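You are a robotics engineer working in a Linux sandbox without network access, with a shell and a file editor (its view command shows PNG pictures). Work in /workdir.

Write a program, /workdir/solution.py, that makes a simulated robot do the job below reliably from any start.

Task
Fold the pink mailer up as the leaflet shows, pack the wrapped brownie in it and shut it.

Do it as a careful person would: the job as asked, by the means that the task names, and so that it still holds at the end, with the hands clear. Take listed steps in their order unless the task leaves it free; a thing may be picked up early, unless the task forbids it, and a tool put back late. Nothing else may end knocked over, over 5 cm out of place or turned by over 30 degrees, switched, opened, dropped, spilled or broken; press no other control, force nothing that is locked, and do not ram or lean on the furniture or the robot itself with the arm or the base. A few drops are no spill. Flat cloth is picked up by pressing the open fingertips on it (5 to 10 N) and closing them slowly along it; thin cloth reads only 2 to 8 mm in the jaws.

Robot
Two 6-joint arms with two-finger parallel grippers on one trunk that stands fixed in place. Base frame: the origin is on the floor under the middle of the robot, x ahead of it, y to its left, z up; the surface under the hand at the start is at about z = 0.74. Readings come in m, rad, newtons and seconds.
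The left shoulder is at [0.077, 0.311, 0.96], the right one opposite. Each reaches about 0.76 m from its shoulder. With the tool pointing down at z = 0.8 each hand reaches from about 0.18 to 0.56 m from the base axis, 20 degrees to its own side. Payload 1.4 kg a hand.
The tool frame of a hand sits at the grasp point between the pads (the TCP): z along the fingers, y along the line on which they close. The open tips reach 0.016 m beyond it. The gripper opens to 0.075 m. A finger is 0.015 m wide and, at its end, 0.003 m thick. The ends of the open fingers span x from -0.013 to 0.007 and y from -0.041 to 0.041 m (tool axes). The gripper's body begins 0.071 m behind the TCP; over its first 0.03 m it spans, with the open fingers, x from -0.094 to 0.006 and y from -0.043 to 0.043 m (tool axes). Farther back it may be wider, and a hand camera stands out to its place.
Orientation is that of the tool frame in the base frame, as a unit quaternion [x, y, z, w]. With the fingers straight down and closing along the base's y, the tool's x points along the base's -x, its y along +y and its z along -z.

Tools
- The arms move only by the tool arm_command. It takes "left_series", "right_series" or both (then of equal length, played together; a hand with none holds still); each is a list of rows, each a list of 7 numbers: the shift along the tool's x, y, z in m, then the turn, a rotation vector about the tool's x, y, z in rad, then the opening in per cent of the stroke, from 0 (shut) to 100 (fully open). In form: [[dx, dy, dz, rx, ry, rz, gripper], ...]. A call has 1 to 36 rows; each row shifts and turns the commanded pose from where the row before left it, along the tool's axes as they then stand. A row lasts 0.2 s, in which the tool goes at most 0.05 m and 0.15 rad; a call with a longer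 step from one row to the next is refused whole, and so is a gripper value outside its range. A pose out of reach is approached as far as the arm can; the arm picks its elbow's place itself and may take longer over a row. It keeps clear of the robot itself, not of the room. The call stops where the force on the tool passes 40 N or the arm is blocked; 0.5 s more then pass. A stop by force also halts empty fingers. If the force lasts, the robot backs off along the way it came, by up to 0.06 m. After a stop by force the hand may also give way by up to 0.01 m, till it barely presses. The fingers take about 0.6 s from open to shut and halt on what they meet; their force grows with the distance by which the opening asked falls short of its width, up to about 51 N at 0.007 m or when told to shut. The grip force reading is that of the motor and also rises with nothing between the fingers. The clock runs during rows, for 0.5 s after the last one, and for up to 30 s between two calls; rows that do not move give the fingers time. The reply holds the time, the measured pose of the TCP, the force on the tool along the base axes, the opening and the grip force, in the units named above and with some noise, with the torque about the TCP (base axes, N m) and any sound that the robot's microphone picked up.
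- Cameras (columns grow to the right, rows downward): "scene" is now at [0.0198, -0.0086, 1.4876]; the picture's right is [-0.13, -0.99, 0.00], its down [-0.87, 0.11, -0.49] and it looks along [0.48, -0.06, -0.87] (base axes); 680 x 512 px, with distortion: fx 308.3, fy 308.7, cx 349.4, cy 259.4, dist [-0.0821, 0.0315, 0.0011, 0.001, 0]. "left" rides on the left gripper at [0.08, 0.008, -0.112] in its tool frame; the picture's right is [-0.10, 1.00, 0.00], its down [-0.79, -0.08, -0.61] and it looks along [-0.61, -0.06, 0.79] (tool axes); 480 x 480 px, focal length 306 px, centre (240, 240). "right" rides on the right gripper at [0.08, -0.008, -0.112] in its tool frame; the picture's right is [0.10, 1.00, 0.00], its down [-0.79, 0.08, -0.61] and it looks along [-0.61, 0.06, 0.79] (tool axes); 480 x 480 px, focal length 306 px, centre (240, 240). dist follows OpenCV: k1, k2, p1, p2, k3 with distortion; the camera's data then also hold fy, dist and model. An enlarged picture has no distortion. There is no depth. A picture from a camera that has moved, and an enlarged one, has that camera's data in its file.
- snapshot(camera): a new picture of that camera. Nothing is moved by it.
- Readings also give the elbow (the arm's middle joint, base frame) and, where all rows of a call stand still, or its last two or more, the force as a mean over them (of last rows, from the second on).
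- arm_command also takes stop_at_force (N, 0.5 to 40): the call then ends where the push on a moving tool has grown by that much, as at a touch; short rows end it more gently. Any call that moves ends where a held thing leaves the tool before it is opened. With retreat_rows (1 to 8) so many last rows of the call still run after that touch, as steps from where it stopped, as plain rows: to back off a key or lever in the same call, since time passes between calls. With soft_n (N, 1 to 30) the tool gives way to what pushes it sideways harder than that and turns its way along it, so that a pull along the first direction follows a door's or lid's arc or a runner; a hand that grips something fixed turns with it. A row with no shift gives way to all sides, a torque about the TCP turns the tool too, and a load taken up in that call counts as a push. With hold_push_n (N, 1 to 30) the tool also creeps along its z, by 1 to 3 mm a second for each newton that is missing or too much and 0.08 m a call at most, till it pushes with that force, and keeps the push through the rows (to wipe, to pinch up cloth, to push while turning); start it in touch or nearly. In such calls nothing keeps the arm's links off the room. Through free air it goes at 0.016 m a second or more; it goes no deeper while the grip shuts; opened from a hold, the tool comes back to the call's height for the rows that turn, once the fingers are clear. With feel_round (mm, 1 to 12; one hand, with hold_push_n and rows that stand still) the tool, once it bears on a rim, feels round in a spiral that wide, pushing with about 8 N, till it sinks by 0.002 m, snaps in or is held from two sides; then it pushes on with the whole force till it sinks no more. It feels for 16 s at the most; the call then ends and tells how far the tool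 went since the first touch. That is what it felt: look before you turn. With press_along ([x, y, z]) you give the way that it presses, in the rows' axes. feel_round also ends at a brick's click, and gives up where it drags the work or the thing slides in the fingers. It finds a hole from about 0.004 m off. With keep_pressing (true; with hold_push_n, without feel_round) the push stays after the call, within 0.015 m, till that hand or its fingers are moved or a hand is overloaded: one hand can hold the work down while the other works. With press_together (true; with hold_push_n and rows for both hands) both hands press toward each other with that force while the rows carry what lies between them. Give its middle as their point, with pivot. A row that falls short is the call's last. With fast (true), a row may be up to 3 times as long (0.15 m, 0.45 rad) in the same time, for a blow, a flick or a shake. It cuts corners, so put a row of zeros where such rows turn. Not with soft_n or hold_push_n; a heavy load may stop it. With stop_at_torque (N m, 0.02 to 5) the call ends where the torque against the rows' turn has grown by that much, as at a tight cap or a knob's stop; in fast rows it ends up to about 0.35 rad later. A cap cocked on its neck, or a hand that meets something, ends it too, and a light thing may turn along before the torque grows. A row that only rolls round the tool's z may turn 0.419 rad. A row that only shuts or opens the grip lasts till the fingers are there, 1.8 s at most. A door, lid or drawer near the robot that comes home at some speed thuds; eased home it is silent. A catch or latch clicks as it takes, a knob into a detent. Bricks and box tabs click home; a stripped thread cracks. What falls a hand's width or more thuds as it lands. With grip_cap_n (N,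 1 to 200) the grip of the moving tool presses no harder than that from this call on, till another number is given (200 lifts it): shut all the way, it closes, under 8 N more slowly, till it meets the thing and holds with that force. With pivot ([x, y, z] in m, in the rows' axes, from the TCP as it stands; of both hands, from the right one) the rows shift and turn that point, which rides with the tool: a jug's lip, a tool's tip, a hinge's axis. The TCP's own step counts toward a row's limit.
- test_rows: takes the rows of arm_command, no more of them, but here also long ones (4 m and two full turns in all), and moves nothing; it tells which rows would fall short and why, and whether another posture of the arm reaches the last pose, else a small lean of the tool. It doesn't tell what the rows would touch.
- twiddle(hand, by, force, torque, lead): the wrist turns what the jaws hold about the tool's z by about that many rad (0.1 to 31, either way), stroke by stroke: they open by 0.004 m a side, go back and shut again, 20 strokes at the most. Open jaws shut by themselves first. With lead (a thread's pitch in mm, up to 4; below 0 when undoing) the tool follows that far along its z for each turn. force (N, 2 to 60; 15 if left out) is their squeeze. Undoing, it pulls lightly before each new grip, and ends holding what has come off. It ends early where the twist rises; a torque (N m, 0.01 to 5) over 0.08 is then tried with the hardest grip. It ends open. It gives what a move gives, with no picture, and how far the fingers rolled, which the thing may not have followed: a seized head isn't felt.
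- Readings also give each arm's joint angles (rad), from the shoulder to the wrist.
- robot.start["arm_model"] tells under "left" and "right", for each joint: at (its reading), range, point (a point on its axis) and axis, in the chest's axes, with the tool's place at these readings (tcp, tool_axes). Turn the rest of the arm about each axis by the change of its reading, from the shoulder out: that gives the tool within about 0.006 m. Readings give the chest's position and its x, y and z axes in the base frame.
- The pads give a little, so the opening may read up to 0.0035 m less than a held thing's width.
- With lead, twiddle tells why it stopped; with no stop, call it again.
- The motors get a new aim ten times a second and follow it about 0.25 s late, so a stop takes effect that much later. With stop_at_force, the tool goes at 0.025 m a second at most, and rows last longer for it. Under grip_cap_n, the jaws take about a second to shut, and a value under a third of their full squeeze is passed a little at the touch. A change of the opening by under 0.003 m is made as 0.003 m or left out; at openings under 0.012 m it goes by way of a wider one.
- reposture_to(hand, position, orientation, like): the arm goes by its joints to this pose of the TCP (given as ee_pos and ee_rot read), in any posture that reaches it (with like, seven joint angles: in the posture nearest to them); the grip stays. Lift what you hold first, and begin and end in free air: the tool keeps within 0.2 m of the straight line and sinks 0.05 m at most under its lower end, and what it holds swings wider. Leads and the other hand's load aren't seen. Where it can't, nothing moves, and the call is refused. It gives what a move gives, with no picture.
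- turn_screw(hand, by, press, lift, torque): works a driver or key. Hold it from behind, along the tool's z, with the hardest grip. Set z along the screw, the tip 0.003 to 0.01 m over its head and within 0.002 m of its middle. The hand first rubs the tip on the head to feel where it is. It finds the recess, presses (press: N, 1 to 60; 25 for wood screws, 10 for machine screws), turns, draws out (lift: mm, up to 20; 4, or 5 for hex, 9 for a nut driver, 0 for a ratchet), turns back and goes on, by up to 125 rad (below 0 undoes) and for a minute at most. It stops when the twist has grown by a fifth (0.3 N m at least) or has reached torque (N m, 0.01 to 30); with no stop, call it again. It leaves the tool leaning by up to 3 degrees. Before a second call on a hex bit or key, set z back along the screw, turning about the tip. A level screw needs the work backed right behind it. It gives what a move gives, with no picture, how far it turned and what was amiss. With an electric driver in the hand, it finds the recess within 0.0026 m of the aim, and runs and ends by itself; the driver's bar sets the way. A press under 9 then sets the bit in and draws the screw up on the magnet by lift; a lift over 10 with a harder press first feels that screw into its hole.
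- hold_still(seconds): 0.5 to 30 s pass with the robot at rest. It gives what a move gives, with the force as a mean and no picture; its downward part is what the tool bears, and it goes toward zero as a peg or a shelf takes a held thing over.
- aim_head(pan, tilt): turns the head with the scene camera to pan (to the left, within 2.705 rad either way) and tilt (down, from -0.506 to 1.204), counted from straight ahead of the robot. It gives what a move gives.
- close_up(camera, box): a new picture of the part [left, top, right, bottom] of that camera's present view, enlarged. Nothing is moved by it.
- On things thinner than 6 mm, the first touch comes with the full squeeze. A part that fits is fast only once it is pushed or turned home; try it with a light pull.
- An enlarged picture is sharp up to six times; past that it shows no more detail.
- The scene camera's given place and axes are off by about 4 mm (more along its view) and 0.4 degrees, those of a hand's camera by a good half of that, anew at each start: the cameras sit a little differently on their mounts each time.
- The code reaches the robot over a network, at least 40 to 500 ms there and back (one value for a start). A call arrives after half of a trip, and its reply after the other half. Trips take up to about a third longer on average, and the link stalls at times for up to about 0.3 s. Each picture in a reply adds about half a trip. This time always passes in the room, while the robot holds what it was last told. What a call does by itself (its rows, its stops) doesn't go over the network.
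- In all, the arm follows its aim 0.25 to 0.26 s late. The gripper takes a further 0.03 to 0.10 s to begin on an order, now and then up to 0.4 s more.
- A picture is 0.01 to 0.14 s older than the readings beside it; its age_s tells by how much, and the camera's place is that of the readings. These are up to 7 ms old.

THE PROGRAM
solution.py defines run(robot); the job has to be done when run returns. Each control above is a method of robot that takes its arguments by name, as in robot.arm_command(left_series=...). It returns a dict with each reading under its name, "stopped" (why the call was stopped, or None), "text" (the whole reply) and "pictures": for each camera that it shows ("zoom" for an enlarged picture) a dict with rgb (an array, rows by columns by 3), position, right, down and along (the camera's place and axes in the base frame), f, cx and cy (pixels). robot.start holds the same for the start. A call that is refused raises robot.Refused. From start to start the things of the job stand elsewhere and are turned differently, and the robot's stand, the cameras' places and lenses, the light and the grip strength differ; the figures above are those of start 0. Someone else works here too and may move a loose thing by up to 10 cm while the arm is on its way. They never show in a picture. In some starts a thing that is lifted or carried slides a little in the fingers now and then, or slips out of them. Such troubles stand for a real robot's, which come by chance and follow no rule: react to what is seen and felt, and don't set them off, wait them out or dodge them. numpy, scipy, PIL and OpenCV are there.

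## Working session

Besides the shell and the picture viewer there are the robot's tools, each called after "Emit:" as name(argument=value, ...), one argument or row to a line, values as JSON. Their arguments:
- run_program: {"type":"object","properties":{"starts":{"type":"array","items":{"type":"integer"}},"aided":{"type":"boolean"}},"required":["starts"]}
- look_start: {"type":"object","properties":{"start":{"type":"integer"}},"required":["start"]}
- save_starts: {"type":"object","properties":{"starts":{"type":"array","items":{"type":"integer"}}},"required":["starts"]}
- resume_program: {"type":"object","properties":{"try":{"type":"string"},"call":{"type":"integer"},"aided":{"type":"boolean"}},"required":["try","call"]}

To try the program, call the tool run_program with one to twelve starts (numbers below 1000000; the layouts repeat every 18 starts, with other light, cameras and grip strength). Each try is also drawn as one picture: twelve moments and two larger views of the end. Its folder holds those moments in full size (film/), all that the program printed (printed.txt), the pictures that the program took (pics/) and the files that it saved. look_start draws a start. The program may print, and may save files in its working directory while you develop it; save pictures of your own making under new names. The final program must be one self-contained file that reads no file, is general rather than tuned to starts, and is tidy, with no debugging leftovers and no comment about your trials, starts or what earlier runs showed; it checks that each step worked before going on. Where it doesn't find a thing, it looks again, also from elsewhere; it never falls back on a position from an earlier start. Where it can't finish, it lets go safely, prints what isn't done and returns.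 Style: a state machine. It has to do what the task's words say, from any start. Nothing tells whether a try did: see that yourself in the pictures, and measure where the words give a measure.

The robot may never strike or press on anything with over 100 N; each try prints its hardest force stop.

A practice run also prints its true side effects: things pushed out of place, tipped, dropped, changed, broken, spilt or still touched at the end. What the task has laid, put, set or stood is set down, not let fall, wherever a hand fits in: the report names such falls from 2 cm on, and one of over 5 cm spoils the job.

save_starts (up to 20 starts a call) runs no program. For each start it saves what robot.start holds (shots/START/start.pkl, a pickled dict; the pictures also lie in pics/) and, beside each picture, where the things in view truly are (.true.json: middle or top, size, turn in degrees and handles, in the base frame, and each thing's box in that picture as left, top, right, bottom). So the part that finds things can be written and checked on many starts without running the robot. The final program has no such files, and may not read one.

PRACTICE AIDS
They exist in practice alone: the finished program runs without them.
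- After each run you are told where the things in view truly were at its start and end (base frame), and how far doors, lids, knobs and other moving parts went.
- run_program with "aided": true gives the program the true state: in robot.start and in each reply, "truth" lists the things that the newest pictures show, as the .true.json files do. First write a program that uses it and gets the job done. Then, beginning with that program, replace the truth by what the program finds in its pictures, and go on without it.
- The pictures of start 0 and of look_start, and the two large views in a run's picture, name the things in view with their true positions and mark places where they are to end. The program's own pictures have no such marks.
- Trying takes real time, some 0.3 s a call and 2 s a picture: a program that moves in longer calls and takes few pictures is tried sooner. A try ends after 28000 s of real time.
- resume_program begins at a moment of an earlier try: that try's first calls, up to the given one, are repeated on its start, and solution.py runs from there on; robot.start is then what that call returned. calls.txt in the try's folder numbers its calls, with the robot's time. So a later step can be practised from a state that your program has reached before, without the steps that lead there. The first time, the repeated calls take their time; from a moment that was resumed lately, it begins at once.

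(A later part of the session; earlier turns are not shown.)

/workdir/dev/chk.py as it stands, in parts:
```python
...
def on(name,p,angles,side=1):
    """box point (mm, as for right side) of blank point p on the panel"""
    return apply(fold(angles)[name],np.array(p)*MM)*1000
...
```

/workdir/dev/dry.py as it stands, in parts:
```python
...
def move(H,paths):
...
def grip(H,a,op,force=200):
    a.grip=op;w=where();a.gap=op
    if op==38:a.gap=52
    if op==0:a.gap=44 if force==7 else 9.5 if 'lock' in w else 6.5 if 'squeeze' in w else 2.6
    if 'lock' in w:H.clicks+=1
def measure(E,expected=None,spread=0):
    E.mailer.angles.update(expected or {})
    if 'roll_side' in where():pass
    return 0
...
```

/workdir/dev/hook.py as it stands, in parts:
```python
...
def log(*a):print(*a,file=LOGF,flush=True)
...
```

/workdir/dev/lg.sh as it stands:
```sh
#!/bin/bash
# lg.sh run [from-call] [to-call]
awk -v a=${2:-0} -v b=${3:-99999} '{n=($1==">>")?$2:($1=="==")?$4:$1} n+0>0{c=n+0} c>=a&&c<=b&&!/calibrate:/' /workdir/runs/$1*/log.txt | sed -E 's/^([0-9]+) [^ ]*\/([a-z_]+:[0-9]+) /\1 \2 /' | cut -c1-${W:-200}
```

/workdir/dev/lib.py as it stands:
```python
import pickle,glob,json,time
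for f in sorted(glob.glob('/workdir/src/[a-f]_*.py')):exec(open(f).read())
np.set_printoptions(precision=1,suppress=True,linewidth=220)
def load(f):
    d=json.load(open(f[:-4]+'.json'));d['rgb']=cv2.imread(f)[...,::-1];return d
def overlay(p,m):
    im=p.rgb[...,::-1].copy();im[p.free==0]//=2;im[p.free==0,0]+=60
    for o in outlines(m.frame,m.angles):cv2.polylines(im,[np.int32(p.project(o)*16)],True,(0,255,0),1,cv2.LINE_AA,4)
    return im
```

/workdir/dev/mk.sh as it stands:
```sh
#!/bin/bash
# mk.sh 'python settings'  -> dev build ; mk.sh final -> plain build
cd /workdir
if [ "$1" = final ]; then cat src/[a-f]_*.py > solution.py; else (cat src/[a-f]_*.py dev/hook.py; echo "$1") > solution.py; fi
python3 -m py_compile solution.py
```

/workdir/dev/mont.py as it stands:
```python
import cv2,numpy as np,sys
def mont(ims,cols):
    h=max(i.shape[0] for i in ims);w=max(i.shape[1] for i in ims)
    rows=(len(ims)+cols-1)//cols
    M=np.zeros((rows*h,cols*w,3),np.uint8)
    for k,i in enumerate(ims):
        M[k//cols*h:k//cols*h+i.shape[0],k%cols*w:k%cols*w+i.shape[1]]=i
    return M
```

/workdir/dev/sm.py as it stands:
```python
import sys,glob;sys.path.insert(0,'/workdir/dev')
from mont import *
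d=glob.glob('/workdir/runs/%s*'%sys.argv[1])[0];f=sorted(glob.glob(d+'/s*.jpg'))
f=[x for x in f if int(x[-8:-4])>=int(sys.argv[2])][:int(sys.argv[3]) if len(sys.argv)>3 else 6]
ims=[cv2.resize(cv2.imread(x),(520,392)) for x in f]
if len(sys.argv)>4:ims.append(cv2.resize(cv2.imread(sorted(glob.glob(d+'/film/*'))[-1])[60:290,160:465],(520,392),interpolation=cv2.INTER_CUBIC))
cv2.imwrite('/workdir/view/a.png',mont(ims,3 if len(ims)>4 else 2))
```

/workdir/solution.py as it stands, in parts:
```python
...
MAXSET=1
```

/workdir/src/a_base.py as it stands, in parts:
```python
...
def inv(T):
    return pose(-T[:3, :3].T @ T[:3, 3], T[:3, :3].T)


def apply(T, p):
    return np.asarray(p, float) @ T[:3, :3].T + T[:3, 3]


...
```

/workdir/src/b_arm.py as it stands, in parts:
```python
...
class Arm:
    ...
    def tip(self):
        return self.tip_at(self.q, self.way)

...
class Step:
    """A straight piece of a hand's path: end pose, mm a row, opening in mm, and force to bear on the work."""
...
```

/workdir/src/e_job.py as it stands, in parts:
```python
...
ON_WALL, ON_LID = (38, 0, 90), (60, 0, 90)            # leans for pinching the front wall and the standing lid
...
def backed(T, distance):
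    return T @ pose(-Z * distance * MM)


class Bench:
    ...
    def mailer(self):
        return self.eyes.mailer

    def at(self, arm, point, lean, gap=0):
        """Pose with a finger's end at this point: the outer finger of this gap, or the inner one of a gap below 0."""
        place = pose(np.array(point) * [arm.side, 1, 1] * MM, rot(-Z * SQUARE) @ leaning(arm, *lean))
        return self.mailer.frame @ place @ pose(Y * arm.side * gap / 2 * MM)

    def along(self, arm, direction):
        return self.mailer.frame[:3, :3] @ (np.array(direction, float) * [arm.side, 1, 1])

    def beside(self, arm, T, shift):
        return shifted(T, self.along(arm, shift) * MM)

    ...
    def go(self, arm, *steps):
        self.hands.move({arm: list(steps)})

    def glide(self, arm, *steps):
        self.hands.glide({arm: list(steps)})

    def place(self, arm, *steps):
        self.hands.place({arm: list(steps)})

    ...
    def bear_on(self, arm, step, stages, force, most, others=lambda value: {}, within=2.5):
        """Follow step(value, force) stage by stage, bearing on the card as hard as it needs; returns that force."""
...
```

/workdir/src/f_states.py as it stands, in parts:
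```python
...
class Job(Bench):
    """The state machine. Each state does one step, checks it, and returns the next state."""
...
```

Emit:
run_program(
  starts=[1,2,3],
  aided=true,
)

```text
start 1: the program ran to its end; ended at 308 s after 130 calls; force stops 0; side effects: mailer is still touched; picture: runs/070_start1/film.png
truly, at the start (base frame, m): pink mailer middle [0.492, 0.169, 0.741], turned -133.0 degrees; wrapped brownie middle [0.389, -0.106, 0.754], turned 154.0 degrees; pink mailer inside top [0.494, 0.166, 0.743], turned -133.0 degrees; pink mailer right front ear middle [0.355, 0.147, 0.741], turned to -0.0 degrees (shut 90.0, open 0.0); pink mailer right inner wall middle [0.367, 0.037, 0.741], turned to 0.0 degrees (shut 90.0, open 0.0); pink mailer front wall middle [0.43, 0.228, 0.741], turned to 0.0 degrees (shut 90.0, open 0.0); pink mailer right wall top middle [0.389, 0.06, 0.741], turned to 0.0 degrees (shut 90.0, open 0.0); pink mailer right outer wall middle [0.411, 0.084, 0.741], turned to -0.0 degrees (shut 90.0, open 0.0); pink mailer right back ear middle [0.477, 0.032, 0.741], turned to 0.0 degrees (shut 90.0, open 0.0); pink mailer left front ear middle [0.506, 0.307, 0.741], turned to -0.0 degrees (shut 90.0, open 0.0); pink mailer right lid wing middle [0.548, -0.019, 0.741], turned to 0.0 degrees (shut 90.0, open 0.0); pink mailer left outer wall middle [0.572, 0.255, 0.741], turned to -0.0 degrees (shut 90.0, open 0.0); pink mailer back wall middle [0.554, 0.11, 0.741], turned to -0.0 degrees (shut 90.0, open 0.0); pink mailer left wall top middle [0.595, 0.278, 0.741], turned to 0.0 degrees (shut 90.0, open 0.0); pink mailer left inner wall middle [0.616, 0.301, 0.741], turned to 0.0 degrees (shut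 90.0, open 0.0); pink mailer left back ear middle [0.628, 0.191, 0.741], turned to 0.0 degrees (shut 90.0, open 0.0)
truly, at the end (base frame, m): pink mailer middle [0.33, -0.007, 0.741], turned -94.0 degrees; wrapped brownie middle [0.516, -0.214, 0.754], turned 90.0 degrees; pink mailer inside top [0.334, -0.008, 0.743], turned -94.0 degrees; pink mailer left lid wing middle [0.493, 0.079, 0.797], turned to 15.9 degrees (shut 90.0, open 0.0); pink mailer lid middle [0.488, -0.018, 0.792], turned to 0.7 degrees (shut 90.0, open 0.0); pink mailer right outer wall middle [0.322, -0.125, 0.742], turned to 0.0 degrees (shut 90.0, open 0.0); pink mailer right front ear middle [0.239, -0.111, 0.742], turned to 0.2 degrees (shut 90.0, open 0.0); pink mailer front wall middle [0.245, -0.002, 0.742], turned to 0.1 degrees (shut 90.0, open 0.0); pink mailer tuck flap middle [0.559, -0.023, 0.827], turned to -1.4 degrees (shut 90.0, open 0.0); pink mailer right wall top middle [0.32, -0.157, 0.742], turned to 0.6 degrees (shut 90.0, open 0.0); pink mailer left back ear middle [0.419, 0.097, 0.754], turned to 0.2 degrees (shut 90.0, open 0.0); pink mailer back wall middle [0.413, -0.013, 0.754], turned to 25.9 degrees (shut 90.0, open 0.0); pink mailer right back ear middle [0.404, -0.123, 0.754], turned to 0.2 degrees (shut 90.0, open 0.0); pink mailer right inner wall middle [0.318, -0.189, 0.742], turned to -0.0 degrees (shut 90.0, open 0.0); pink mailer right lid wing middle [0.482, -0.116, 0.792], turned to 0.4 degrees (shut 90.0, open 0.0); pink mailer left outer wall middle [0.338, 0.11, 0.742], turned to 0.1 degrees (shut 90.0, open 0.0)
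truly, parts that move: pink mailer right front ear turns from 90 (shut) to 0 (open) degrees: -0 at the start, -0 to 0.2 on the way, 0.2 at the end; pink mailer right inner wall turns from 90 (shut) to 0 (open) degrees: 0 at the start, 0 to 0 on the way, -0 at the end; pink mailer front wall turns from 90 (shut) to 0 (open) degrees: 0 at the start, 0 to 0.1 on the way, 0.1 at the end; pink mailer right wall top turns from 90 (shut) to 0 (open) degrees: 0 at the start, 0 to 0.6 on the way, 0.6 at the end; pink mailer right outer wall turns from 90 (shut) to 0 (open) degrees: -0 at the start, -0.1 to -0 on the way, 0 at the end; pink mailer right back ear turns from 90 (shut) to 0 (open) degrees: 0 at the start, 0 to 0.2 on the way, 0.2 at the end; pink mailer left front ear turns from 90 (shut) to 0 (open) degrees: -0 at the start, -0.1 to 0.1 on the way, 0.1 at the end; pink mailer right lid wing turns from 90 (shut) to 0 (open) degrees: 0 at the start, 0 to 0.4 on the way, 0.4 at the end
lift_lid: the left hand cannot reach [0.5 0.1 0.8]
find_thin@0 clear_bro@10 clear_bro@22 square_up@43 lift_wing@105 lift_lid@119 recover@130 130

start 2: the program ran to its end; ended at 615 s after 255 calls; force stops 1, the hardest at 40 N; side effects: mailer right front ear is still touched; mailer right back ear is still touched; mailer left inner is still touched; picture: runs/070_start2/film.png
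truly, at the start (base frame, m): pink mailer middle [0.346, -0.044, 0.741], turned -30.0 degrees; wrapped brownie middle [0.451, -0.24, 0.754], turned 140.0 degrees; pink mailer inside top [0.348, -0.04, 0.743], turned -30.0 degrees; pink mailer left back ear middle [0.293, 0.084, 0.741], turned to 0.0 degrees (shut 90.0, open 0.0); pink mailer left outer wall middle [0.244, 0.015, 0.741], turned to -0.0 degrees (shut 90.0, open 0.0); pink mailer left wall top middle [0.216, 0.032, 0.741], turned to -0.0 degrees (shut 90.0, open 0.0); pink mailer right front ear middle [0.398, -0.172, 0.741], turned to -0.0 degrees (shut 90.0, open 0.0); pink mailer left inner wall middle [0.189, 0.048, 0.741], turned to 0.0 degrees (shut 90.0, open 0.0); pink mailer front wall middle [0.303, -0.117, 0.741], turned to 0.0 degrees (shut 90.0, open 0.0); pink mailer left lid wing middle [0.347, 0.153, 0.741], turned to 0.0 degrees (shut 90.0, open 0.0); pink mailer back wall middle [0.389, 0.03, 0.741], turned to -0.0 degrees (shut 90.0, open 0.0); pink mailer left front ear middle [0.208, -0.061, 0.741], turned to -0.0 degrees (shut 90.0, open 0.0); pink mailer right outer wall middle [0.447, -0.103, 0.741], turned to -0.0 degrees (shut 90.0, open 0.0); pink mailer right wall top middle [0.475, -0.119, 0.741], turned to 0.0 degrees (shut 90.0, open 0.0); pink mailer lid middle [0.431, 0.103, 0.741], turned to -0.0 degrees (shut 90.0, open 0.0); pink mailer right inner wall middle [0.503, -0.135, 0.741], turned to 0.0 degrees (shut 90.0, open 0.0)
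truly, at the end (base frame, m): pink mailer middle [0.406, -0.016, 0.741], turned -88.0 degrees; wrapped brownie middle [0.552, -0.26, 0.754], turned 91.0 degrees; pink mailer inside top [0.41, -0.016, 0.743], turned -88.0 degrees; pink mailer left wall top middle [0.402, 0.072, 0.803], turned to 10.7 degrees (shut 90.0, open 0.0); pink mailer left inner wall middle [0.403, 0.043, 0.8], turned to 91.1 degrees (shut 90.0, open 0.0); pink mailer right back ear middle [0.44, -0.095, 0.768], turned to 100.5 degrees (shut 90.0, open 0.0); pink mailer right outer wall middle [0.411, -0.133, 0.742], turned to 0.5 degrees (shut 90.0, open 0.0); pink mailer right front ear middle [0.358, -0.099, 0.778], turned to 99.0 degrees (shut 90.0, open 0.0); pink mailer left outer wall middle [0.402, 0.072, 0.771], turned to 90.2 degrees (shut 90.0, open 0.0); pink mailer left back ear middle [0.433, 0.07, 0.768], turned to 89.7 degrees (shut 90.0, open 0.0); pink mailer left front ear middle [0.351, 0.067, 0.778], turned to 90.8 degrees (shut 90.0, open 0.0); pink mailer left lid wing middle [0.458, 0.085, 0.855], turned to -3.6 degrees (shut 90.0, open 0.0); pink mailer right wall top middle [0.412, -0.165, 0.742], turned to 0.6 degrees (shut 90.0, open 0.0); pink mailer back wall middle [0.461, -0.013, 0.771], turned to 91.8 degrees (shut 90.0, open 0.0); pink mailer lid middle [0.46, -0.013, 0.854], turned to -1.7 degrees (shut 90.0, open 0.0); pink mailer front wall middle [0.333, -0.019, 0.765], turned to 56.0 degrees (shut 90.0, open 0.0)
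truly, parts that move: pink mailer left back ear turns from 90 (shut) to 0 (open) degrees: 0 at the start, -19.5 to 162.5 on the way, 89.7 at the end; pink mailer left outer wall turns from 90 (shut) to 0 (open) degrees: -0 at the start, -0.1 to 90.6 on the way, 90.2 at the end; pink mailer left wall top turns from 90 (shut) to 0 (open) degrees: -0 at the start, -0 to 28.1 on the way, 10.7 at the end; pink mailer right front ear turns from 90 (shut) to 0 (open) degrees: -0 at the start, -0 to 172 on the way, 99 at the end; pink mailer left inner wall turns from 90 (shut) to 0 (open) degrees: 0 at the start, -0.1 to 94.7 on the way, 91.1 at the end; pink mailer front wall turns from 90 (shut) to 0 (open) degrees: 0 at the start, 0 to 89.8 on the way, 56 at the end; pink mailer left lid wing turns from 90 (shut) to 0 (open) degrees: 0 at the start, -19.4 to 43.1 on the way, -3.6 at the end; pink mailer back wall turns from 90 (shut) to 0 (open) degrees: -0 at the start, -0.1 to 146.5 on the way, 91.8 at the end
fold_left_side: the arms were stopped in row 2 (left hand): the force on the tool passed its limit at 40 N (the readings are from after the stop); the commanded pose is now the measured one
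find_thin@0 clear_bro@10 clear_bro@24 square_up@45 lift_wing@106 lift_lid@120 raise_bac@133 bend_fron@146 raise_fro@178 fold_left@187 fold_righ@208 hold_ears@220 fold_left@243 recover@255 255

start 3: the program ran to its end; ended at 894 s after 369 calls; force stops 0; side effects: none; picture: runs/070_start3/film.png
truly, at the start (base frame, m): pink mailer middle [0.302, 0.141, 0.741], turned -56.0 degrees; wrapped brownie middle [0.418, -0.154, 0.754], turned -139.0 degrees; pink mailer inside top [0.306, 0.143, 0.743], turned -56.0 degrees; pink mailer left lid wing middle [0.388, 0.318, 0.741], turned to 0.0 degrees (shut 90.0, open 0.0); pink mailer left back ear middle [0.31, 0.279, 0.741], turned to 0.0 degrees (shut 90.0, open 0.0); pink mailer lid middle [0.442, 0.236, 0.741], turned to -0.0 degrees (shut 90.0, open 0.0); pink mailer back wall middle [0.373, 0.189, 0.741], turned to -0.0 degrees (shut 90.0, open 0.0); pink mailer tuck flap middle [0.508, 0.281, 0.741], turned to -0.0 degrees (shut 90.0, open 0.0); pink mailer left outer wall middle [0.236, 0.238, 0.741], turned to -0.0 degrees (shut 90.0, open 0.0); pink mailer left wall top middle [0.218, 0.264, 0.741], turned to 0.0 degrees (shut 90.0, open 0.0); pink mailer left inner wall middle [0.2, 0.291, 0.741], turned to 0.0 degrees (shut 90.0, open 0.0); pink mailer right lid wing middle [0.498, 0.156, 0.741], turned to 0.0 degrees (shut 90.0, open 0.0); pink mailer right back ear middle [0.434, 0.097, 0.741], turned to 0.0 degrees (shut 90.0, open 0.0); pink mailer left front ear middle [0.171, 0.184, 0.741], turned to -0.0 degrees (shut 90.0, open 0.0); pink mailer front wall middle [0.232, 0.093, 0.741], turned to 0.0 degrees (shut 90.0, open 0.0); pink mailer right outer wall middle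 [0.369, 0.044, 0.741], turned to -0.0 degrees (shut 90.0, open 0.0)
truly, at the end (base frame, m): pink mailer middle [0.416, 0.002, 0.741], turned -82.0 degrees; wrapped brownie middle [0.43, 0.003, 0.757], turned -86.0 degrees; pink mailer inside top [0.419, 0.003, 0.743], turned -82.0 degrees; pink mailer left wall top middle [0.404, 0.086, 0.8], turned to 83.1 degrees (shut 90.0, open 0.0); pink mailer left front ear middle [0.372, 0.082, 0.77], turned to 89.5 degrees (shut 90.0, open 0.0); pink mailer left outer wall middle [0.404, 0.09, 0.771], turned to 89.6 degrees (shut 90.0, open 0.0); pink mailer right front ear middle [0.395, -0.087, 0.77], turned to 89.5 degrees (shut 90.0, open 0.0); pink mailer right wall top middle [0.427, -0.082, 0.8], turned to 82.7 degrees (shut 90.0, open 0.0); pink mailer left inner wall middle [0.405, 0.083, 0.772], turned to 96.2 degrees (shut 90.0, open 0.0); pink mailer left lid wing middle [0.406, 0.074, 0.776], turned to 103.2 degrees (shut 90.0, open 0.0); pink mailer left back ear middle [0.435, 0.091, 0.769], turned to 89.5 degrees (shut 90.0, open 0.0); pink mailer right outer wall middle [0.427, -0.086, 0.771], turned to 89.6 degrees (shut 90.0, open 0.0); pink mailer right inner wall middle [0.426, -0.079, 0.772], turned to 96.5 degrees (shut 90.0, open 0.0); pink mailer right lid wing middle [0.426, -0.069, 0.776], turned to 103.0 degrees (shut 90.0, open 0.0); pink mailer right back ear middle [0.458, -0.078, 0.769], turned to 89.5 degrees (shut 90.0, open 0.0); pink mailer front wall middle [0.359, -0.006, 0.77], turned to 89.2 degrees (shut 90.0, open 0.0)
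truly, parts that move: pink mailer left lid wing turns from 90 (shut) to 0 (open) degrees: 0 at the start, -27.1 to 172 on the way, 103.2 at the end; pink mailer left back ear turns from 90 (shut) to 0 (open) degrees: 0 at the start, -20.5 to 161 on the way, 89.5 at the end; pink mailer lid turns from 90 (shut) to 0 (open) degrees: -0 at the start, -6.3 to 91.3 on the way, 91.3 at the end; pink mailer back wall turns from 90 (shut) to 0 (open) degrees: -0 at the start, -0.1 to 147 on the way, 91.1 at the end; pink mailer tuck flap turns from 90 (shut) to 0 (open) degrees: -0 at the start, -1.5 to 115.9 on the way, 88.2 at the end; pink mailer left outer wall turns from 90 (shut) to 0 (open) degrees: -0 at the start, -0.1 to 90.4 on the way, 89.6 at the end; pink mailer left wall top turns from 90 (shut) to 0 (open) degrees: 0 at the start, 0 to 99.1 on the way, 83.1 at the end; pink mailer left inner wall turns from 90 (shut) to 0 (open) degrees: 0 at the start, -0.1 to 110.2 on the way, 96.2 at the end
The brownie is packed and the mailer is shut.
find_thin@0 clear_bro@10 clear_bro@24 square_up@44 lift_wing@95 lift_lid@109 raise_bac@123 bend_fron@136 raise_fro@168 fold_left@177 fold_righ@198 hold_ears@210 fold_left@235 fold_righ@258 pack@286 fold_wing@308 shut_lid@330 check_shu@366 369
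```

```bash
cd /workdir; W=190 dev/lg.sh 070_start1 119 130; W=190 dev/lg.sh 070_start2 220 256; python3 dev/sm.py 070_start2 225 5 1
```

```text
119 leave:927 R(67,157,47) m(-3,5,4) g0 
== lift_lid call 119 t 276.0
120 hold_down:947 R(50,-21,42) m(5,-1,-3) g0 
121 hold_down:948 R(47,-19,11) m(2,1,0) g0 
122 hold_down:949 R(56,-21,-2) m(11,-1,-5) g0 F22.0/22 
123 SEE lift_lid:1331/measure:804 [339.   -3.3 -94.1] err[ 8.   3.7 -0.1] met0.97 wr0.01 
124 lift_lid:1332 L(-138,177,54) m(-0,2,-12) g75 
125 lift_lid:1333 L(-123,174,43) m(0,-1,4) g75 
126 lift_lid:1333 L(-123,182,45) m(0,7,7) g75 
127 lift_lid:1333 L(-122,177,43) m(2,2,4) g75 
128 lift_lid:1333 L(-122,175,39) m(1,0,0) g75 
129 lift_lid:1334 L(-49,176,40) m(-2,1,2) g75 F2.5/17 back=3 LW=17
130 lift_lid:1336 L(-46,163,67) m(1,-1,-1) g75 back=26
130 leave:927 L(-46,163,67) m(1,-1,-1) g75 
!! SETBACK 130
220 SEE 1066/fold_ear:1091/measure:804 [399.6  -1.7 -86. ] err[-2.4 -2.7 -0. ] met0.90 wr0.03 back62/62 RFE91/90 RBE88/87
== hold_ears call 220 t 528.1
221 hold_ears:1452 R(84,11,94) m(-1,-2,-3) g38 
222 hold_ears:1453 R(86,34,37) m(1,-5,-6) g38 
223 hold_ears:1454 R(84,38,39) m(-1,-2,-4) g2 RBE=90
224 hold_ears:1456 R(85,23,31) m(-0,3,3) g2 F1.6/7 back=82
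225 hold_ears:1457 R(86,24,31) m(1,1,0) g2 
226 hold_ears:1459 R(85,24,31) m(-0,1,0) g19 RBE=87
227 SEE hold_ears:1460/measure:804 [398.9  -2.6 -86.8] err[-2.1 -2.6 -0.8] met0.78 wr0.09 front88/89 back80/81
228 hold_ears:1461 R(84,11,25) m(-2,0,-0) g19 
229 hold_ears:1461 R(84,10,24) m(-2,-0,-1) g19 
230 hold_ears:1461 R(84,10,25) m(-2,-0,-1) g19 
231 hold_ears:1461 R(84,10,25) m(-2,-0,-1) g19 
232 hold_ears:1462 R(84,10,24) m(-2,-0,-1) g3 RBE=90
233 bear_on:1179 R(84,4,15) m(-1,-4,-3) g3 F4.3/8 back=90
234 hold_ears:1464 R(84,4,15) m(-1,-4,-3) g3 F4.3/9 
235 hold_ears:1465 R(84,4,14) m(-0,0,-0) g3 F4.0/11 
236 hold_ears:1466 L(-40,-58,31) m(1,0,1) g3 
237 hold_ears:1467 L(-39,-59,31) m(2,-1,1) g16 
238 SEE hold_ears:1468/measure:804 [398.6  -2.8 -86.8] err[-2.4 -2.8 -0.8] met0.70 wr0.12 front88/89 back91/91
239 let_go:931 L(-39,-58,31) m(1,1,0) g16 
240 let_go:932 L(-39,-58,31) m(1,0,0) g31 
241 let_go:933 L(-91,-58,103) m(2,3,-0) g31 
242 hold_ears:1476 L(-189,-41,99) m(1,-1,-1) g31 
243 SEE hold_ears:1477/measure:804 [398.3  -3.  -86.7] err[-2.7 -3.  -0.7] met0.84 wr0.07 front88/89 back91/92 LW21/20
== fold_left_side call 243 t 573.5
244 fold_left_side:1485 L(-118,94,124) m(-4,6,4) g0 F2.0/9 box(409,1,743,-92,1) lid=-4 LW=-19
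245 fold_left_side:1487 L(-191,-3,87) m(-1,-3,-3) g0 box(408,1,741,-91,0) back=92 LW=-3
246 roll_side:1112 L(-240,-17,37) m(-5,8,-3) g0 lid=-1
247 roll_side:1113 L(-226,-36,4) m(2,-1,0) g0 front=86
248 roll_side:1115 R(86,3,15) m(1,-2,-3) g3 box(399,-1,751,-86,6) RO=5
249 roll_side:1116 L(-185,-26,3) m(0,-1,-1) g0 
250 roll_side:1117 R(84,5,14) m(0,0,-1) g3 F5.0/10 box(403,0,744,-86,2) front=84 RO=2 LO=8 LT=4 LI=3
251 SEE 489/roll_side:1118/measure:804 [400.1  -4.8 -87.4] err[-2.9 -4.8 -1.4] met0.63 wr0.07 front85/84 back91/92 LO12/8
253 roll_side:1121 L(-62,-2,56) m(1,3,5) g62 F2.2/5 box(402,-13,741,-85,0) front=53 RFE=98 RBE=99 LBE=95 LO=91 LT=9 LI=76
254 roll_side:1122 L(-57,7,59) m(18,12,37) g40 F4.1/28 box(404,-15,741,-87,0) front=55 LT=6 LI=95
   >> 255 ['stops so far: 1, the hardest at 40 N', 'stopped in row 2 (left hand): the force on the tool passed its limit at 40 N (the readings are from after the stop); the commanded pose is
255 roll_side:1123 L(-59,11,62) m(27,16,46) g35 box(406,-16,741,-88,0) LBE=90 LT=10 LI=92
!! SETBACK 255
```

View /workdir/view/a.png

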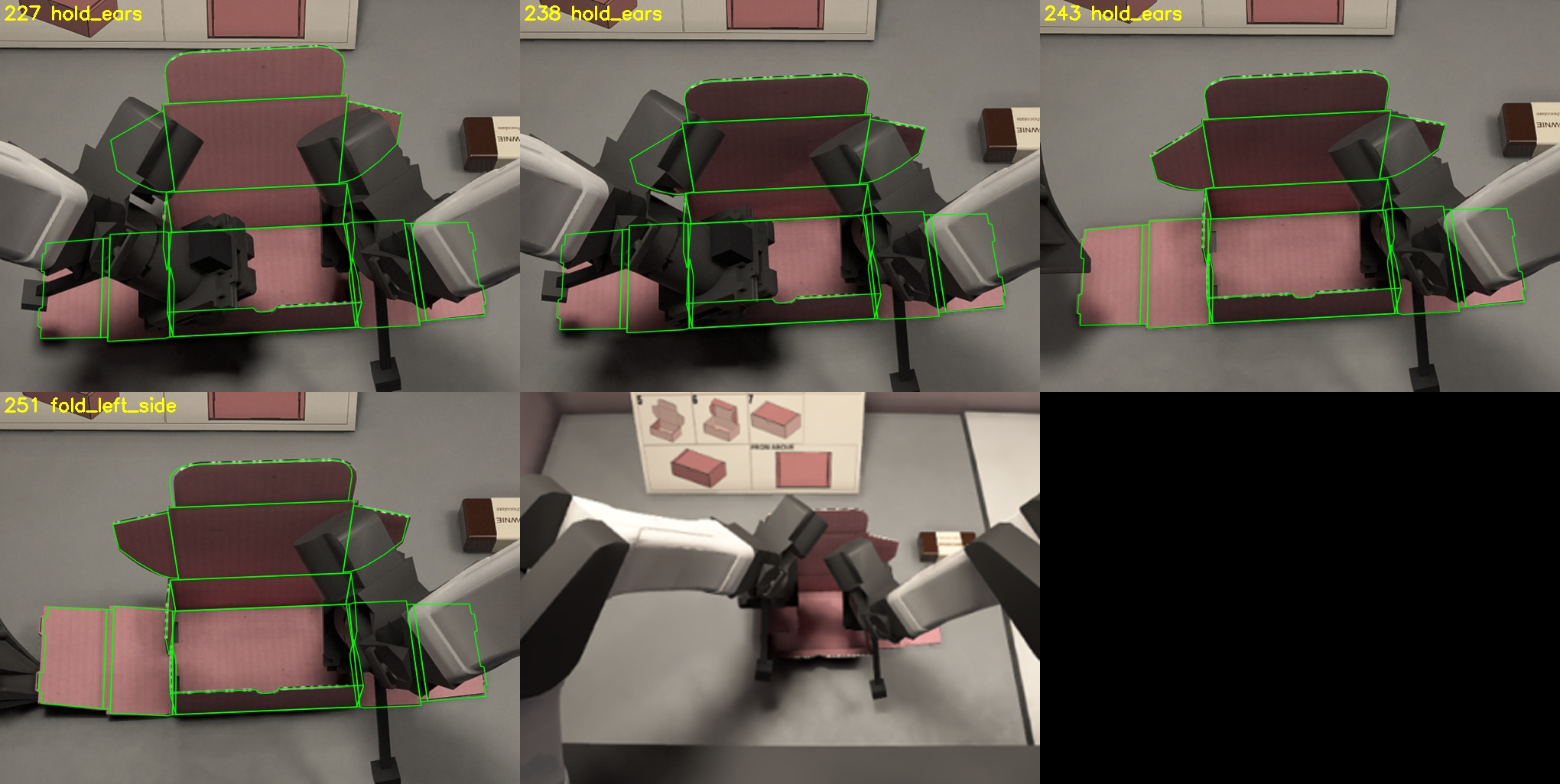

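```bash
cd /workdir && W=190 dev/lg.sh 070_start3 215 285; W=190 dev/lg.sh 068_start0 222 243
```

```text
215 hold_ears:1457 R(85,18,29) m(-1,1,1) g3 
216 hold_ears:1459 R(84,18,29) m(-2,0,1) g19 back=82 RBE=87
217 SEE hold_ears:1460/measure:804 [402.5  -0.7 -85.7] err[ 2.5 -0.7  0.3] met0.73 wr0.09 front89/89 back82/82
218 hold_ears:1461 R(84,11,24) m(-1,1,0) g19 
219 hold_ears:1461 R(85,11,25) m(-0,2,1) g19 
220 hold_ears:1461 R(85,12,25) m(-0,2,1) g19 
221 hold_ears:1461 R(85,11,24) m(-0,2,1) g19 
222 hold_ears:1462 R(85,11,24) m(-1,1,0) g3 RBE=89
223 bear_on:1179 R(85,9,20) m(-0,1,2) g3 F4.3/10 back=85
224 bear_on:1188 R(85,8,19) m(-0,1,1) g3 F5.2/8 
225 bear_on:1188 R(85,8,19) m(-1,0,0) g3 F6.0/10 
226 hold_ears:1464 R(85,7,18) m(-0,-0,-0) g2 F6.0/11 
227 hold_ears:1465 R(85,8,18) m(-0,1,0) g2 F4.0/9 RFE=89
228 hold_ears:1466 L(-39,-58,33) m(1,0,1) g3 
229 hold_ears:1467 L(-39,-58,33) m(1,0,1) g16 
230 SEE hold_ears:1468/measure:804 [402.8  -0.9 -85.8] err[ 2.8 -0.9  0.2] met0.72 wr0.11 front89/89 back87/87
231 let_go:931 L(-39,-57,32) m(-0,1,-0) g16 
232 let_go:932 L(-39,-58,32) m(-0,1,-0) g30 
233 let_go:933 L(-94,-57,104) m(1,2,1) g30 back=87
234 hold_ears:1476 L(-191,-38,103) m(-1,2,3) g30 
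235 SEE hold_ears:1477/measure:804 [402.7  -0.9 -85.7] err[ 2.7 -0.9  0.3] met0.83 wr0.07 front89/90 back87/87 LW23/22
== fold_left_side call 235 t 578.1
236 fold_left_side:1485 L(-118,93,123) m(-4,5,3) g0 F2.0/10 box(403,2,742,-88,0) lid=-6 LW=-27
237 fold_left_side:1487 L(-192,-1,90) m(-2,-1,0) g0 LW=-4
238 roll_side:1112 L(-240,-19,37) m(-5,6,-3) g0 lid=-1
239 roll_side:1113 L(-229,-35,4) m(-1,-0,0) g0 
240 roll_side:1115 R(87,8,21) m(0,0,-0) g2 box(401,-1,753,-88,6) RO=6
241 roll_side:1116 L(-185,-26,4) m(-0,-1,-0) g0 
242 roll_side:1117 R(84,9,18) m(-1,2,0) g2 F5.0/10 box(403,2,743,-87,1) RO=2 LO=8 LT=4 LI=4
243 SEE 489/roll_side:1118/measure:804 [406.7   0.7 -87.8] err[ 3.7 -1.3 -0.8] met0.71 wr0.07 front89/90 back87/87 LO11/8
245 roll_side:1121 L(-65,-6,50) m(-2,-1,-0) g62 F2.2/6 box(404,1,741,-88,0) LBE=90 LO=90 LT=79 LI=10
246 roll_side:1122 L(-73,-9,17) m(2,-4,-4) g37 F4.1/6 LT=99 LI=50
   >> 247 ['stopped in row 7 (left hand): the held thing left the tool; the commanded pose is now the measured one']
248 roll_side:1123 L(-82,-5,18) m(4,-0,2) g16 box(406,-1,742,-88,0) LT=71 LI=103
249 lock_side:1131 L(-81,6,30) m(4,4,5) g14 LI=109
250 lock_side:1132 L(-82,6,30) m(3,4,5) g9 
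251 lock_side:1134 L(-82,6,30) m(3,4,5) g9 
   >> 252 ['heard: click, click']
252 lock_side:1135 L(-90,-11,4) m(-5,-13,-21) g10 F16.0/9 box(402,3,741,-87,0) LT=83 LI=97
253 lock_side:1136 L(-87,-9,5) m(3,2,1) g9 
254 fold_left_side:1491 L(-87,-9,5) m(2,3,1) g8 
255 fold_left_side:1492 L(-87,-10,4) m(2,2,1) g8 F5.0/9 
256 let_go:931 R(84,8,19) m(0,0,0) g2 
257 let_go:932 R(84,8,18) m(0,0,-1) g26 RBE=87
258 let_go:933 R(81,-48,90) m(-5,4,5) g26 
== fold_right_side call 258 t 641.9
259 fold_right_side:1501 R(194,-20,109) m(4,0,-1) g26 
260 SEE ld_right_side:1502/measure:804 [405.6   2.8 -87. ] err[ 3.6 -0.2  0. ] met0.92 wr0.02 RFE89/88 RBE87/87
261 roll_side:1112 R(238,-18,34) m(3,7,-6) g0 
263 roll_side:1113 R(229,-35,4) m(1,0,-0) g0 
264 roll_side:1115 L(-89,-9,6) m(-1,1,-1) g8 box(400,7,751,-88,6) 
265 roll_side:1116 R(185,-27,3) m(-0,-2,-1) g0 
266 roll_side:1117 L(-87,-8,5) m(1,1,1) g8 F5.0/11 box(401,4,741,-88,0) RO=8 RT=5 RI=4
267 SEE 504/roll_side:1118/measure:804 [403.7   3.9 -87.7] err[ 2.7 -0.1  0.3] met0.90 wr0.03 front89/90 back88/88 RO10/8 LBE84/90
269 roll_side:1121 R(65,-5,49) m(2,0,-1) g62 F2.2/5 box(403,6,741,-86,0) RBE=90 RO=90 RT=80 RI=11
270 roll_side:1122 R(70,-10,19) m(-5,-5,-2) g37 F4.1/7 RT=99 RI=48
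   >> 271 ['stopped in row 5 (right hand): the held thing left the tool; the commanded pose is now the measured one']
272 roll_side:1123 R(82,-6,17) m(-5,-1,1) g15 box(404,8,741,-86,0) RT=70 RI=106
273 lock_side:1131 R(82,3,30) m(-3,1,5) g15 
274 lock_side:1132 R(81,3,30) m(-4,1,5) g10 RI=109
275 lock_side:1134 R(82,3,30) m(-3,1,5) g10 
   >> 276 ['heard: click, click']
276 lock_side:1135 R(85,-9,9) m(0,-11,-16) g9 F16.0/9 box(404,6,741,-86,0) RT=83 RI=98
277 lock_side:1136 R(84,-5,11) m(-1,4,2) g9 
278 let_go:931 L(-86,-6,5) m(0,1,1) g8 
279 let_go:932 L(-90,-6,6) m(-4,1,1) g24 
280 let_go:933 L(-77,-47,74) m(7,2,2) g24 back=89
281 fold_right_side:1508 L(-201,-21,130) m(-1,9,-0) g24 
282 let_go:931 R(83,-6,11) m(-0,0,0) g9 
283 let_go:932 R(83,-6,11) m(-1,0,0) g24 
284 let_go:933 R(81,-45,83) m(-2,4,5) g24 
285 fold_right_side:1508 R(203,-23,132) m(3,7,2) g24 
222 bear_on:1186 R(83,8,21) m(-2,0,3) g2 F6.9 
223 bear_on:1186 R(84,7,20) m(-2,-0,2) g3 F7.8 
224 bear_on:1186 R(84,6,19) m(-1,-1,1) g3 F8.6 
225 hold_ears:1460 R(84,6,19) m(-1,-1,0) g3 F8.6 back=85
226 hold_ears:1461 R(84,9,21) m(-0,2,2) g2 F4.0 
227 hold_ears:1462 L(-40,-57,31) m(1,1,1) g2 
228 hold_ears:1463 L(-41,-57,30) m(0,0,0) g16 
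229 SEE hold_ears:1464/measure:804 [393.3  -6.2 -89.1] err[-2.7  3.8 -0.1] met0.89 wr0.05 front91/91 back85/85
230 let_go:931 L(-40,-57,30) m(0,0,0) g16 
231 let_go:932 L(-40,-57,30) m(0,1,0) g30 
232 let_go:933 L(-95,-56,101) m(1,1,-1) g30 
233 hold_ears:1472 L(-189,-41,99) m(1,-1,-1) g30 
234 SEE hold_ears:1473/measure:804 [393.   -6.3 -89.1] err[-3.   3.7 -0.1] met0.93 wr0.04 front91/91 back85/85 LW21/20
== fold_left_side call 234 t 622.4
235 fold_left_side:1481 L(-114,94,125) m(0,6,5) g0 F2.0 box(401,-7,741,-93,0) lid=-6 RFE=88 RBE=88 LW=-18
236 fold_left_side:1483 L(-192,-2,85) m(-2,-2,-5) g0 lid=-1
237 roll_side:1112 L(-240,-17,34) m(-5,8,-6) g0 
238 roll_side:1113 L(-229,-36,5) m(-1,-1,1) g0 
239 roll_side:1115 R(87,6,22) m(0,-0,0) g2 box(394,-8,751,-90,5) RO=5
240 roll_side:1116 L(-185,-27,3) m(-0,-2,-1) g0 
241 roll_side:1117 R(82,7,20) m(-2,1,1) g3 F5.0 box(397,-5,743,-90,1) RO=1 LO=9 LT=5 LI=4
242 SEE 485/roll_side:1118/measure:804 [393.3  -3.  -90.4] err[-3.7  2.  -0.4] met0.77 wr0.04 front92/91 back84/85 LO14/9
```

```bash
cd /workdir && ls runs/070_start2/pics | tail -8; ls runs/070_start3/pics | head -60 | tr '\n' ' ' | cut -c1-100; python3 - <<'EOF'
import cv2,glob,numpy as np
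ims=[]
for f,(x,y) in (('runs/070_start2/s0243.jpg',(430,350)),('runs/070_start2/s0251.jpg',(440,350)),('runs/070_start3/s0235.jpg',(430,350))):
    im=cv2.imread(f);c=im[y-90:y+90,x-70:x+70].astype(np.float32)
    c=(255*(c/255)**0.55).astype(np.uint8)
    ims.append(cv2.resize(c,None,fx=3.5,fy=3.5,interpolation=cv2.INTER_CUBIC))
cv2.imwrite('view/a.png',np.hstack(ims))
EOF
```

```text
269_zoom.json
269_zoom.png
280_zoom.json
280_zoom.png
286_zoom.json
286_zoom.png
295_zoom.json
295_zoom.png
000_left.json 000_left.png 000_right.json 000_right.png 000_scene.json 000_scene.png 003_scene.json 
```

View /workdir/view/a.png

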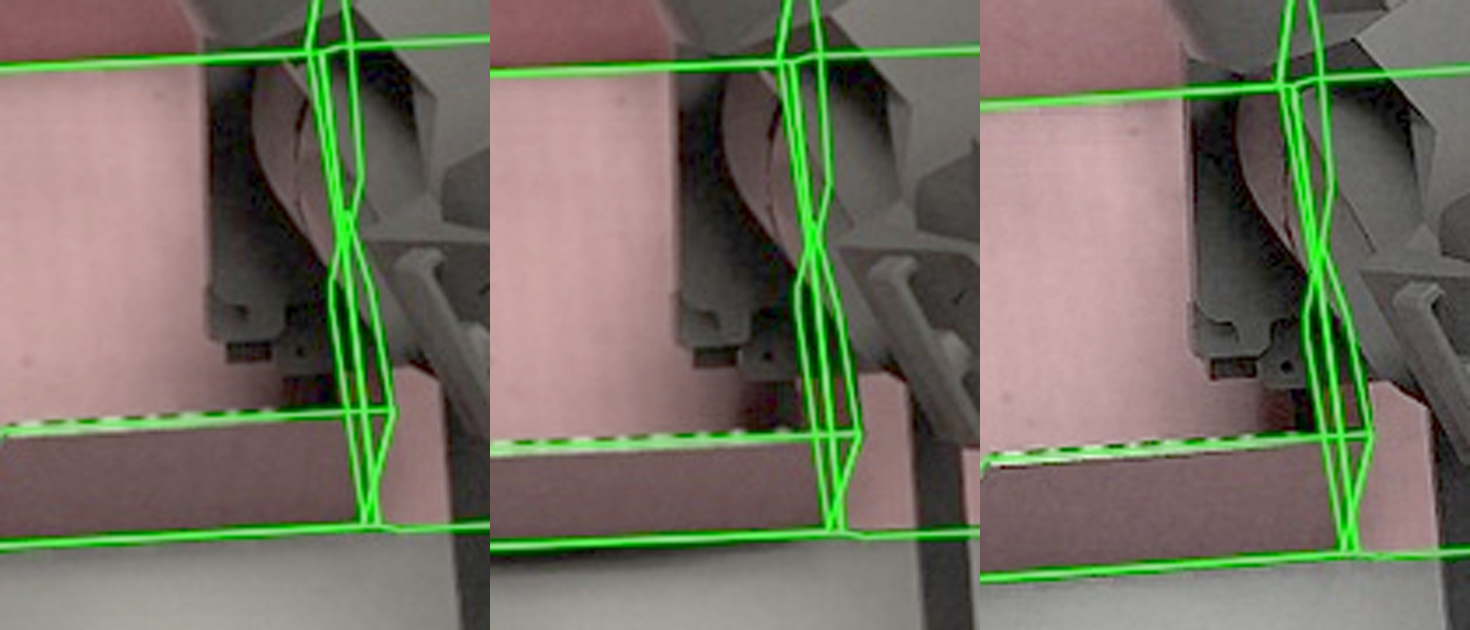

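```bash
cd /workdir && cat > dev/x.py <<'EOF'
def exp(self):
    arm,L,ear=self.right,self.left,"right back ear"
    def on_ear(spot, angle, force=0,near=42):
        angles = {"back": angle, ear: 90}
        point = on(ear, (141.7 - spot[0], 55 + spot[1], 1.5), angles)
        return Step(self.at(arm, point, (0, near - (90 - angle) * 0.6, 0)), 6, push=self.along(arm, (0, -0.4 * force, -force)))
    now = self.mailer["back"]
    above = backed(on_ear((22, 30), now).pose, 60)
    self.go(arm, Step(self.beside(arm, above, (50, 0, 10)), 25, 38), Step(above))
    self.glide(arm, Step(on_ear((22, 30), now).pose, 15))
    self.hands.grip(arm, 0, 4)
    self.go(arm, *[on_ear((22, 30), angle, 1.5) for angle in np.linspace(now, 94, 5)[1:]])
    self.go(arm, Step(arm.tip, rows=2))
    T=lambda:'F%.1f B%.1f RFE%.1f RBE%.1f gap%.2f'%(*[self.robot.truth[k]['now'] for k in('front','back','right front ear','right back ear')],arm.gap)
    for v,w,near in ((7,17,42),(4,17,42),(1,17,42),(10,17,42),(-2,17,42),(4,27,42),(4,17,25),(1,17,25)):
        self.hands.grip(arm, 19)
        self.eyes.measure({"back": 83, "front": 89})
        self.place(arm, on_ear((v, w), self.mailer["back"],0,near))
        self.hands.grip(arm, 0, 6)
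        self.bear_on(arm, lambda angle, force: on_ear((v, w), angle, force,near), [(87.5, 87.5)], 3, 12, within=1.3)
        self.hands.grip(arm, 0)
        self.go(arm, Step(arm.tip, push=-4 * Z, rows=2))
        log('## v',v,w,near,'at',apply(inv(self.mailer.frame),arm.tip[:3,3])*1000,T())
        self.go(L, Step(L.tip, rows=2))
        for f in (3,7,11):
            self.hands.move({L:[Step(push=self.along(L,-f*Y),rows=4)],arm:[Step(push=self.along(arm,(0,f,-4)),rows=4)]})
            log('##   f',f,T())
        self.hands.move({L:[Step(rows=2)],arm:[Step(rows=2)]})
        self.hands.grip(arm, 19)
        self.go(L, Step(self.at(L, (40, -56.5, 32), ON_WALL), 4, push=-6 * Z, rows=3))
        self.go(arm, Step(self.at(arm,(85,10,25),(0,38,0)), rows=2))
Job.exp=exp;FORCE='exp';MAXSET=1
EOF
dev/mk.sh "$(cat dev/x.py)"; cat dev/chk.py | head -30
```

```text
exec(open('/workdir/dev/lib.py').read())
from scipy.spatial import ConvexHull,cKDTree
from scipy.ndimage import distance_transform_edt as edt
DOWN=facing(-Z,-X)
def lean(out=0,fwd=0,spin=0,side=1): return rot(X*side*out*DEG)@rot(-Y*fwd*DEG)@rot(Z*side*spin*DEG)@DOWN
st=pickle.load(open('/workdir/shots/5/start.pkl','rb'))
ARM={1:Arm('right',st),-1:Arm('left',st)}
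def surf(V,h):
    V=np.array(V,float);out=[]
    for s in ConvexHull(V).simplices:
        a,b,c=V[s];n=int(max(np.linalg.norm(b-a),np.linalg.norm(c-a),np.linalg.norm(c-b))/h)+1
        out+=[a+(b-a)*i/n+(c-a)*j/n for i in range(n+1) for j in range(n+1-i)]
    out=np.array(out);_,k=np.unique(np.round(out/h*1.3),axis=0,return_index=True);return np.r_[V,out[k]]
def bx(x,y,z): return list(itertools.product(x,y,z))
FP=[[(5.5,0,0),(-7,0,0),(5.5,2.7,0),(-7,2.7,0),(5.5,0,-15),(-19,0,-15),(5.5,5.5,-15),(-19,3,-15),(-5,5.5,-15)],
    [(5.5,0,-15),(-19,0,-15),(5.5,5.5,-15),(-19,3,-15),(-5,5.5,-15),(5.5,0,-40),(-42,0,-40),(5.5,14,-40),(-42,5,-40),(-15,14,-40)],
    [(5.5,0,-40),(-42,0,-40),(5.5,14,-40),(-42,5,-40),(-15,14,-40),(5.5,0,-72),(-95,0,-66),(-95,0,-72),(5.5,27,-72),(-95,27,-72)],bx((-95,5.5),(0,27),(-72,-87))]
cyl=[(-44+30*np.cos(a),30*np.sin(a),z) for a in np.arange(12)*np.pi/6 for z in(-100,-195)]
BP=[bx((-94,6),(-46,46),(-87,-102)),cyl,bx((-100,-70),(-20,20),(-100,-130)),bx((-15,75),(-6,6),(-135,-146)),bx((72,102),(-20,20),(-122,-158))]
FIN=np.concatenate([surf(p,h) for p,h in zip(FP,(2.5,4,7,9))]);BODY=np.concatenate([surf(p,10) for p in BP])
def cloud(gap): 
    f=FIN+[0,gap/2,0];return np.r_[f,f*[1,-1,1],BODY]
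SDF={}
for n,(_,_,_,o) in PANELS.items():
    m=np.zeros((900,900),np.uint8);cv2.fillPoly(m,[np.int32((np.array(o)+450)*16)],1,shift=4);SDF[n]=edt(1-m).astype(np.float32)
def dist(P,angles,names=NAMES):
    M=fold(angles);out={}
    for n in names:
        q=apply(inv(M[n]),P*MM)*1000;ij=np.clip(np.round(q[:,:2]+450).astype(int),0,899)
        out[n]=np.hypot(SDF[n][ij[:,1],ij[:,0]],q[:,2]-1.5)-1.5
```

Emit:
resume_program(
  try="070_start2",
  call=220,
  aided=true,
)

```text
start 2: the program ran to its end; ended at 596 s after 39 calls; force stops 0; side effects: mailer front is still touched; mailer right front ear is still touched; mailer right back ear is still touched; picture: runs/071_start2/film.png
truly, at the start (base frame, m): pink mailer middle [0.346, -0.044, 0.741], turned -30.0 degrees; wrapped brownie middle [0.451, -0.24, 0.754], turned 140.0 degrees; pink mailer inside top [0.348, -0.04, 0.743], turned -30.0 degrees; pink mailer left back ear middle [0.293, 0.084, 0.741], turned to 0.0 degrees (shut 90.0, open 0.0); pink mailer left outer wall middle [0.244, 0.015, 0.741], turned to -0.0 degrees (shut 90.0, open 0.0); pink mailer left wall top middle [0.216, 0.032, 0.741], turned to -0.0 degrees (shut 90.0, open 0.0); pink mailer right front ear middle [0.398, -0.172, 0.741], turned to -0.0 degrees (shut 90.0, open 0.0); pink mailer left inner wall middle [0.189, 0.048, 0.741], turned to 0.0 degrees (shut 90.0, open 0.0); pink mailer front wall middle [0.303, -0.117, 0.741], turned to 0.0 degrees (shut 90.0, open 0.0); pink mailer left lid wing middle [0.347, 0.153, 0.741], turned to 0.0 degrees (shut 90.0, open 0.0); pink mailer back wall middle [0.389, 0.03, 0.741], turned to -0.0 degrees (shut 90.0, open 0.0); pink mailer left front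 ear middle [0.208, -0.061, 0.741], turned to -0.0 degrees (shut 90.0, open 0.0); pink mailer right outer wall middle [0.447, -0.103, 0.741], turned to -0.0 degrees (shut 90.0, open 0.0); pink mailer right wall top middle [0.475, -0.119, 0.741], turned to 0.0 degrees (shut 90.0, open 0.0); pink mailer lid middle [0.431, 0.103, 0.741], turned to -0.0 degrees (shut 90.0, open 0.0); pink mailer right inner wall middle [0.503, -0.135, 0.741], turned to 0.0 degrees (shut 90.0, open 0.0)
truly, at the end (base frame, m): pink mailer middle [0.398, 0.003, 0.742], turned -84.0 degrees; wrapped brownie middle [0.552, -0.26, 0.754], turned 91.0 degrees; pink mailer inside top [0.402, 0.004, 0.743], turned -84.0 degrees; pink mailer right front ear middle [0.376, -0.085, 0.769], turned to 89.5 degrees (shut 90.0, open 0.0); pink mailer right back ear middle [0.441, -0.078, 0.772], turned to 89.1 degrees (shut 90.0, open 0.0); pink mailer left front ear middle [0.358, 0.084, 0.769], turned to 91.0 degrees (shut 90.0, open 0.0); pink mailer right outer wall middle [0.41, -0.114, 0.742], turned to 0.3 degrees (shut 90.0, open 0.0); pink mailer front wall middle [0.342, -0.003, 0.77], turned to 90.8 degrees (shut 90.0, open 0.0); pink mailer right wall top middle [0.414, -0.146, 0.742], turned to 0.5 degrees (shut 90.0, open 0.0); pink mailer left outer wall middle [0.386, 0.12, 0.742], turned to 0.4 degrees (shut 90.0, open 0.0); pink mailer left back ear middle [0.424, 0.093, 0.772], turned to 84.9 degrees (shut 90.0, open 0.0); pink mailer right inner wall middle [0.417, -0.177, 0.742], turned to -0.0 degrees (shut 90.0, open 0.0); pink mailer back wall middle [0.457, 0.009, 0.771], turned to 84.1 degrees (shut 90.0, open 0.0); pink mailer right lid wing middle [0.476, -0.088, 0.855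], turned to 0.3 degrees (shut 90.0, open 0.0); pink mailer left wall top middle [0.383, 0.152, 0.742], turned to 0.7 degrees (shut 90.0, open 0.0); pink mailer lid middle [0.466, 0.01, 0.854], turned to 0.5 degrees (shut 90.0, open 0.0)
truly, parts that move: pink mailer left back ear turns from 90 (shut) to 0 (open) degrees: 0 at the start, -19.5 to 162.5 on the way, 84.9 at the end; pink mailer left outer wall turns from 90 (shut) to 0 (open) degrees: -0 at the start, -0.1 to 0.7 on the way, 0.4 at the end; pink mailer left wall top turns from 90 (shut) to 0 (open) degrees: -0 at the start, -0 to 1.3 on the way, 0.7 at the end; pink mailer right front ear turns from 90 (shut) to 0 (open) degrees: -0 at the start, -0 to 172 on the way, 89.5 at the end; pink mailer left inner wall turns from 90 (shut) to 0 (open) degrees: 0 at the start, -0.1 to 0 on the way, -0.1 at the end; pink mailer front wall turns from 90 (shut) to 0 (open) degrees: 0 at the start, 0 to 90.8 on the way, 90.8 at the end; pink mailer left lid wing turns from 90 (shut) to 0 (open) degrees: 0 at the start, 0 to 43.1 on the way, 20.2 at the end; pink mailer back wall turns from 90 (shut) to 0 (open) degrees: -0 at the start, -0.1 to 146.5 on the way, 84.1 at the end
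exp: the arms were stopped in row 4 (left hand): the arm was blocked; the commanded pose is now the measured one
exp@220 recover@259 259
```

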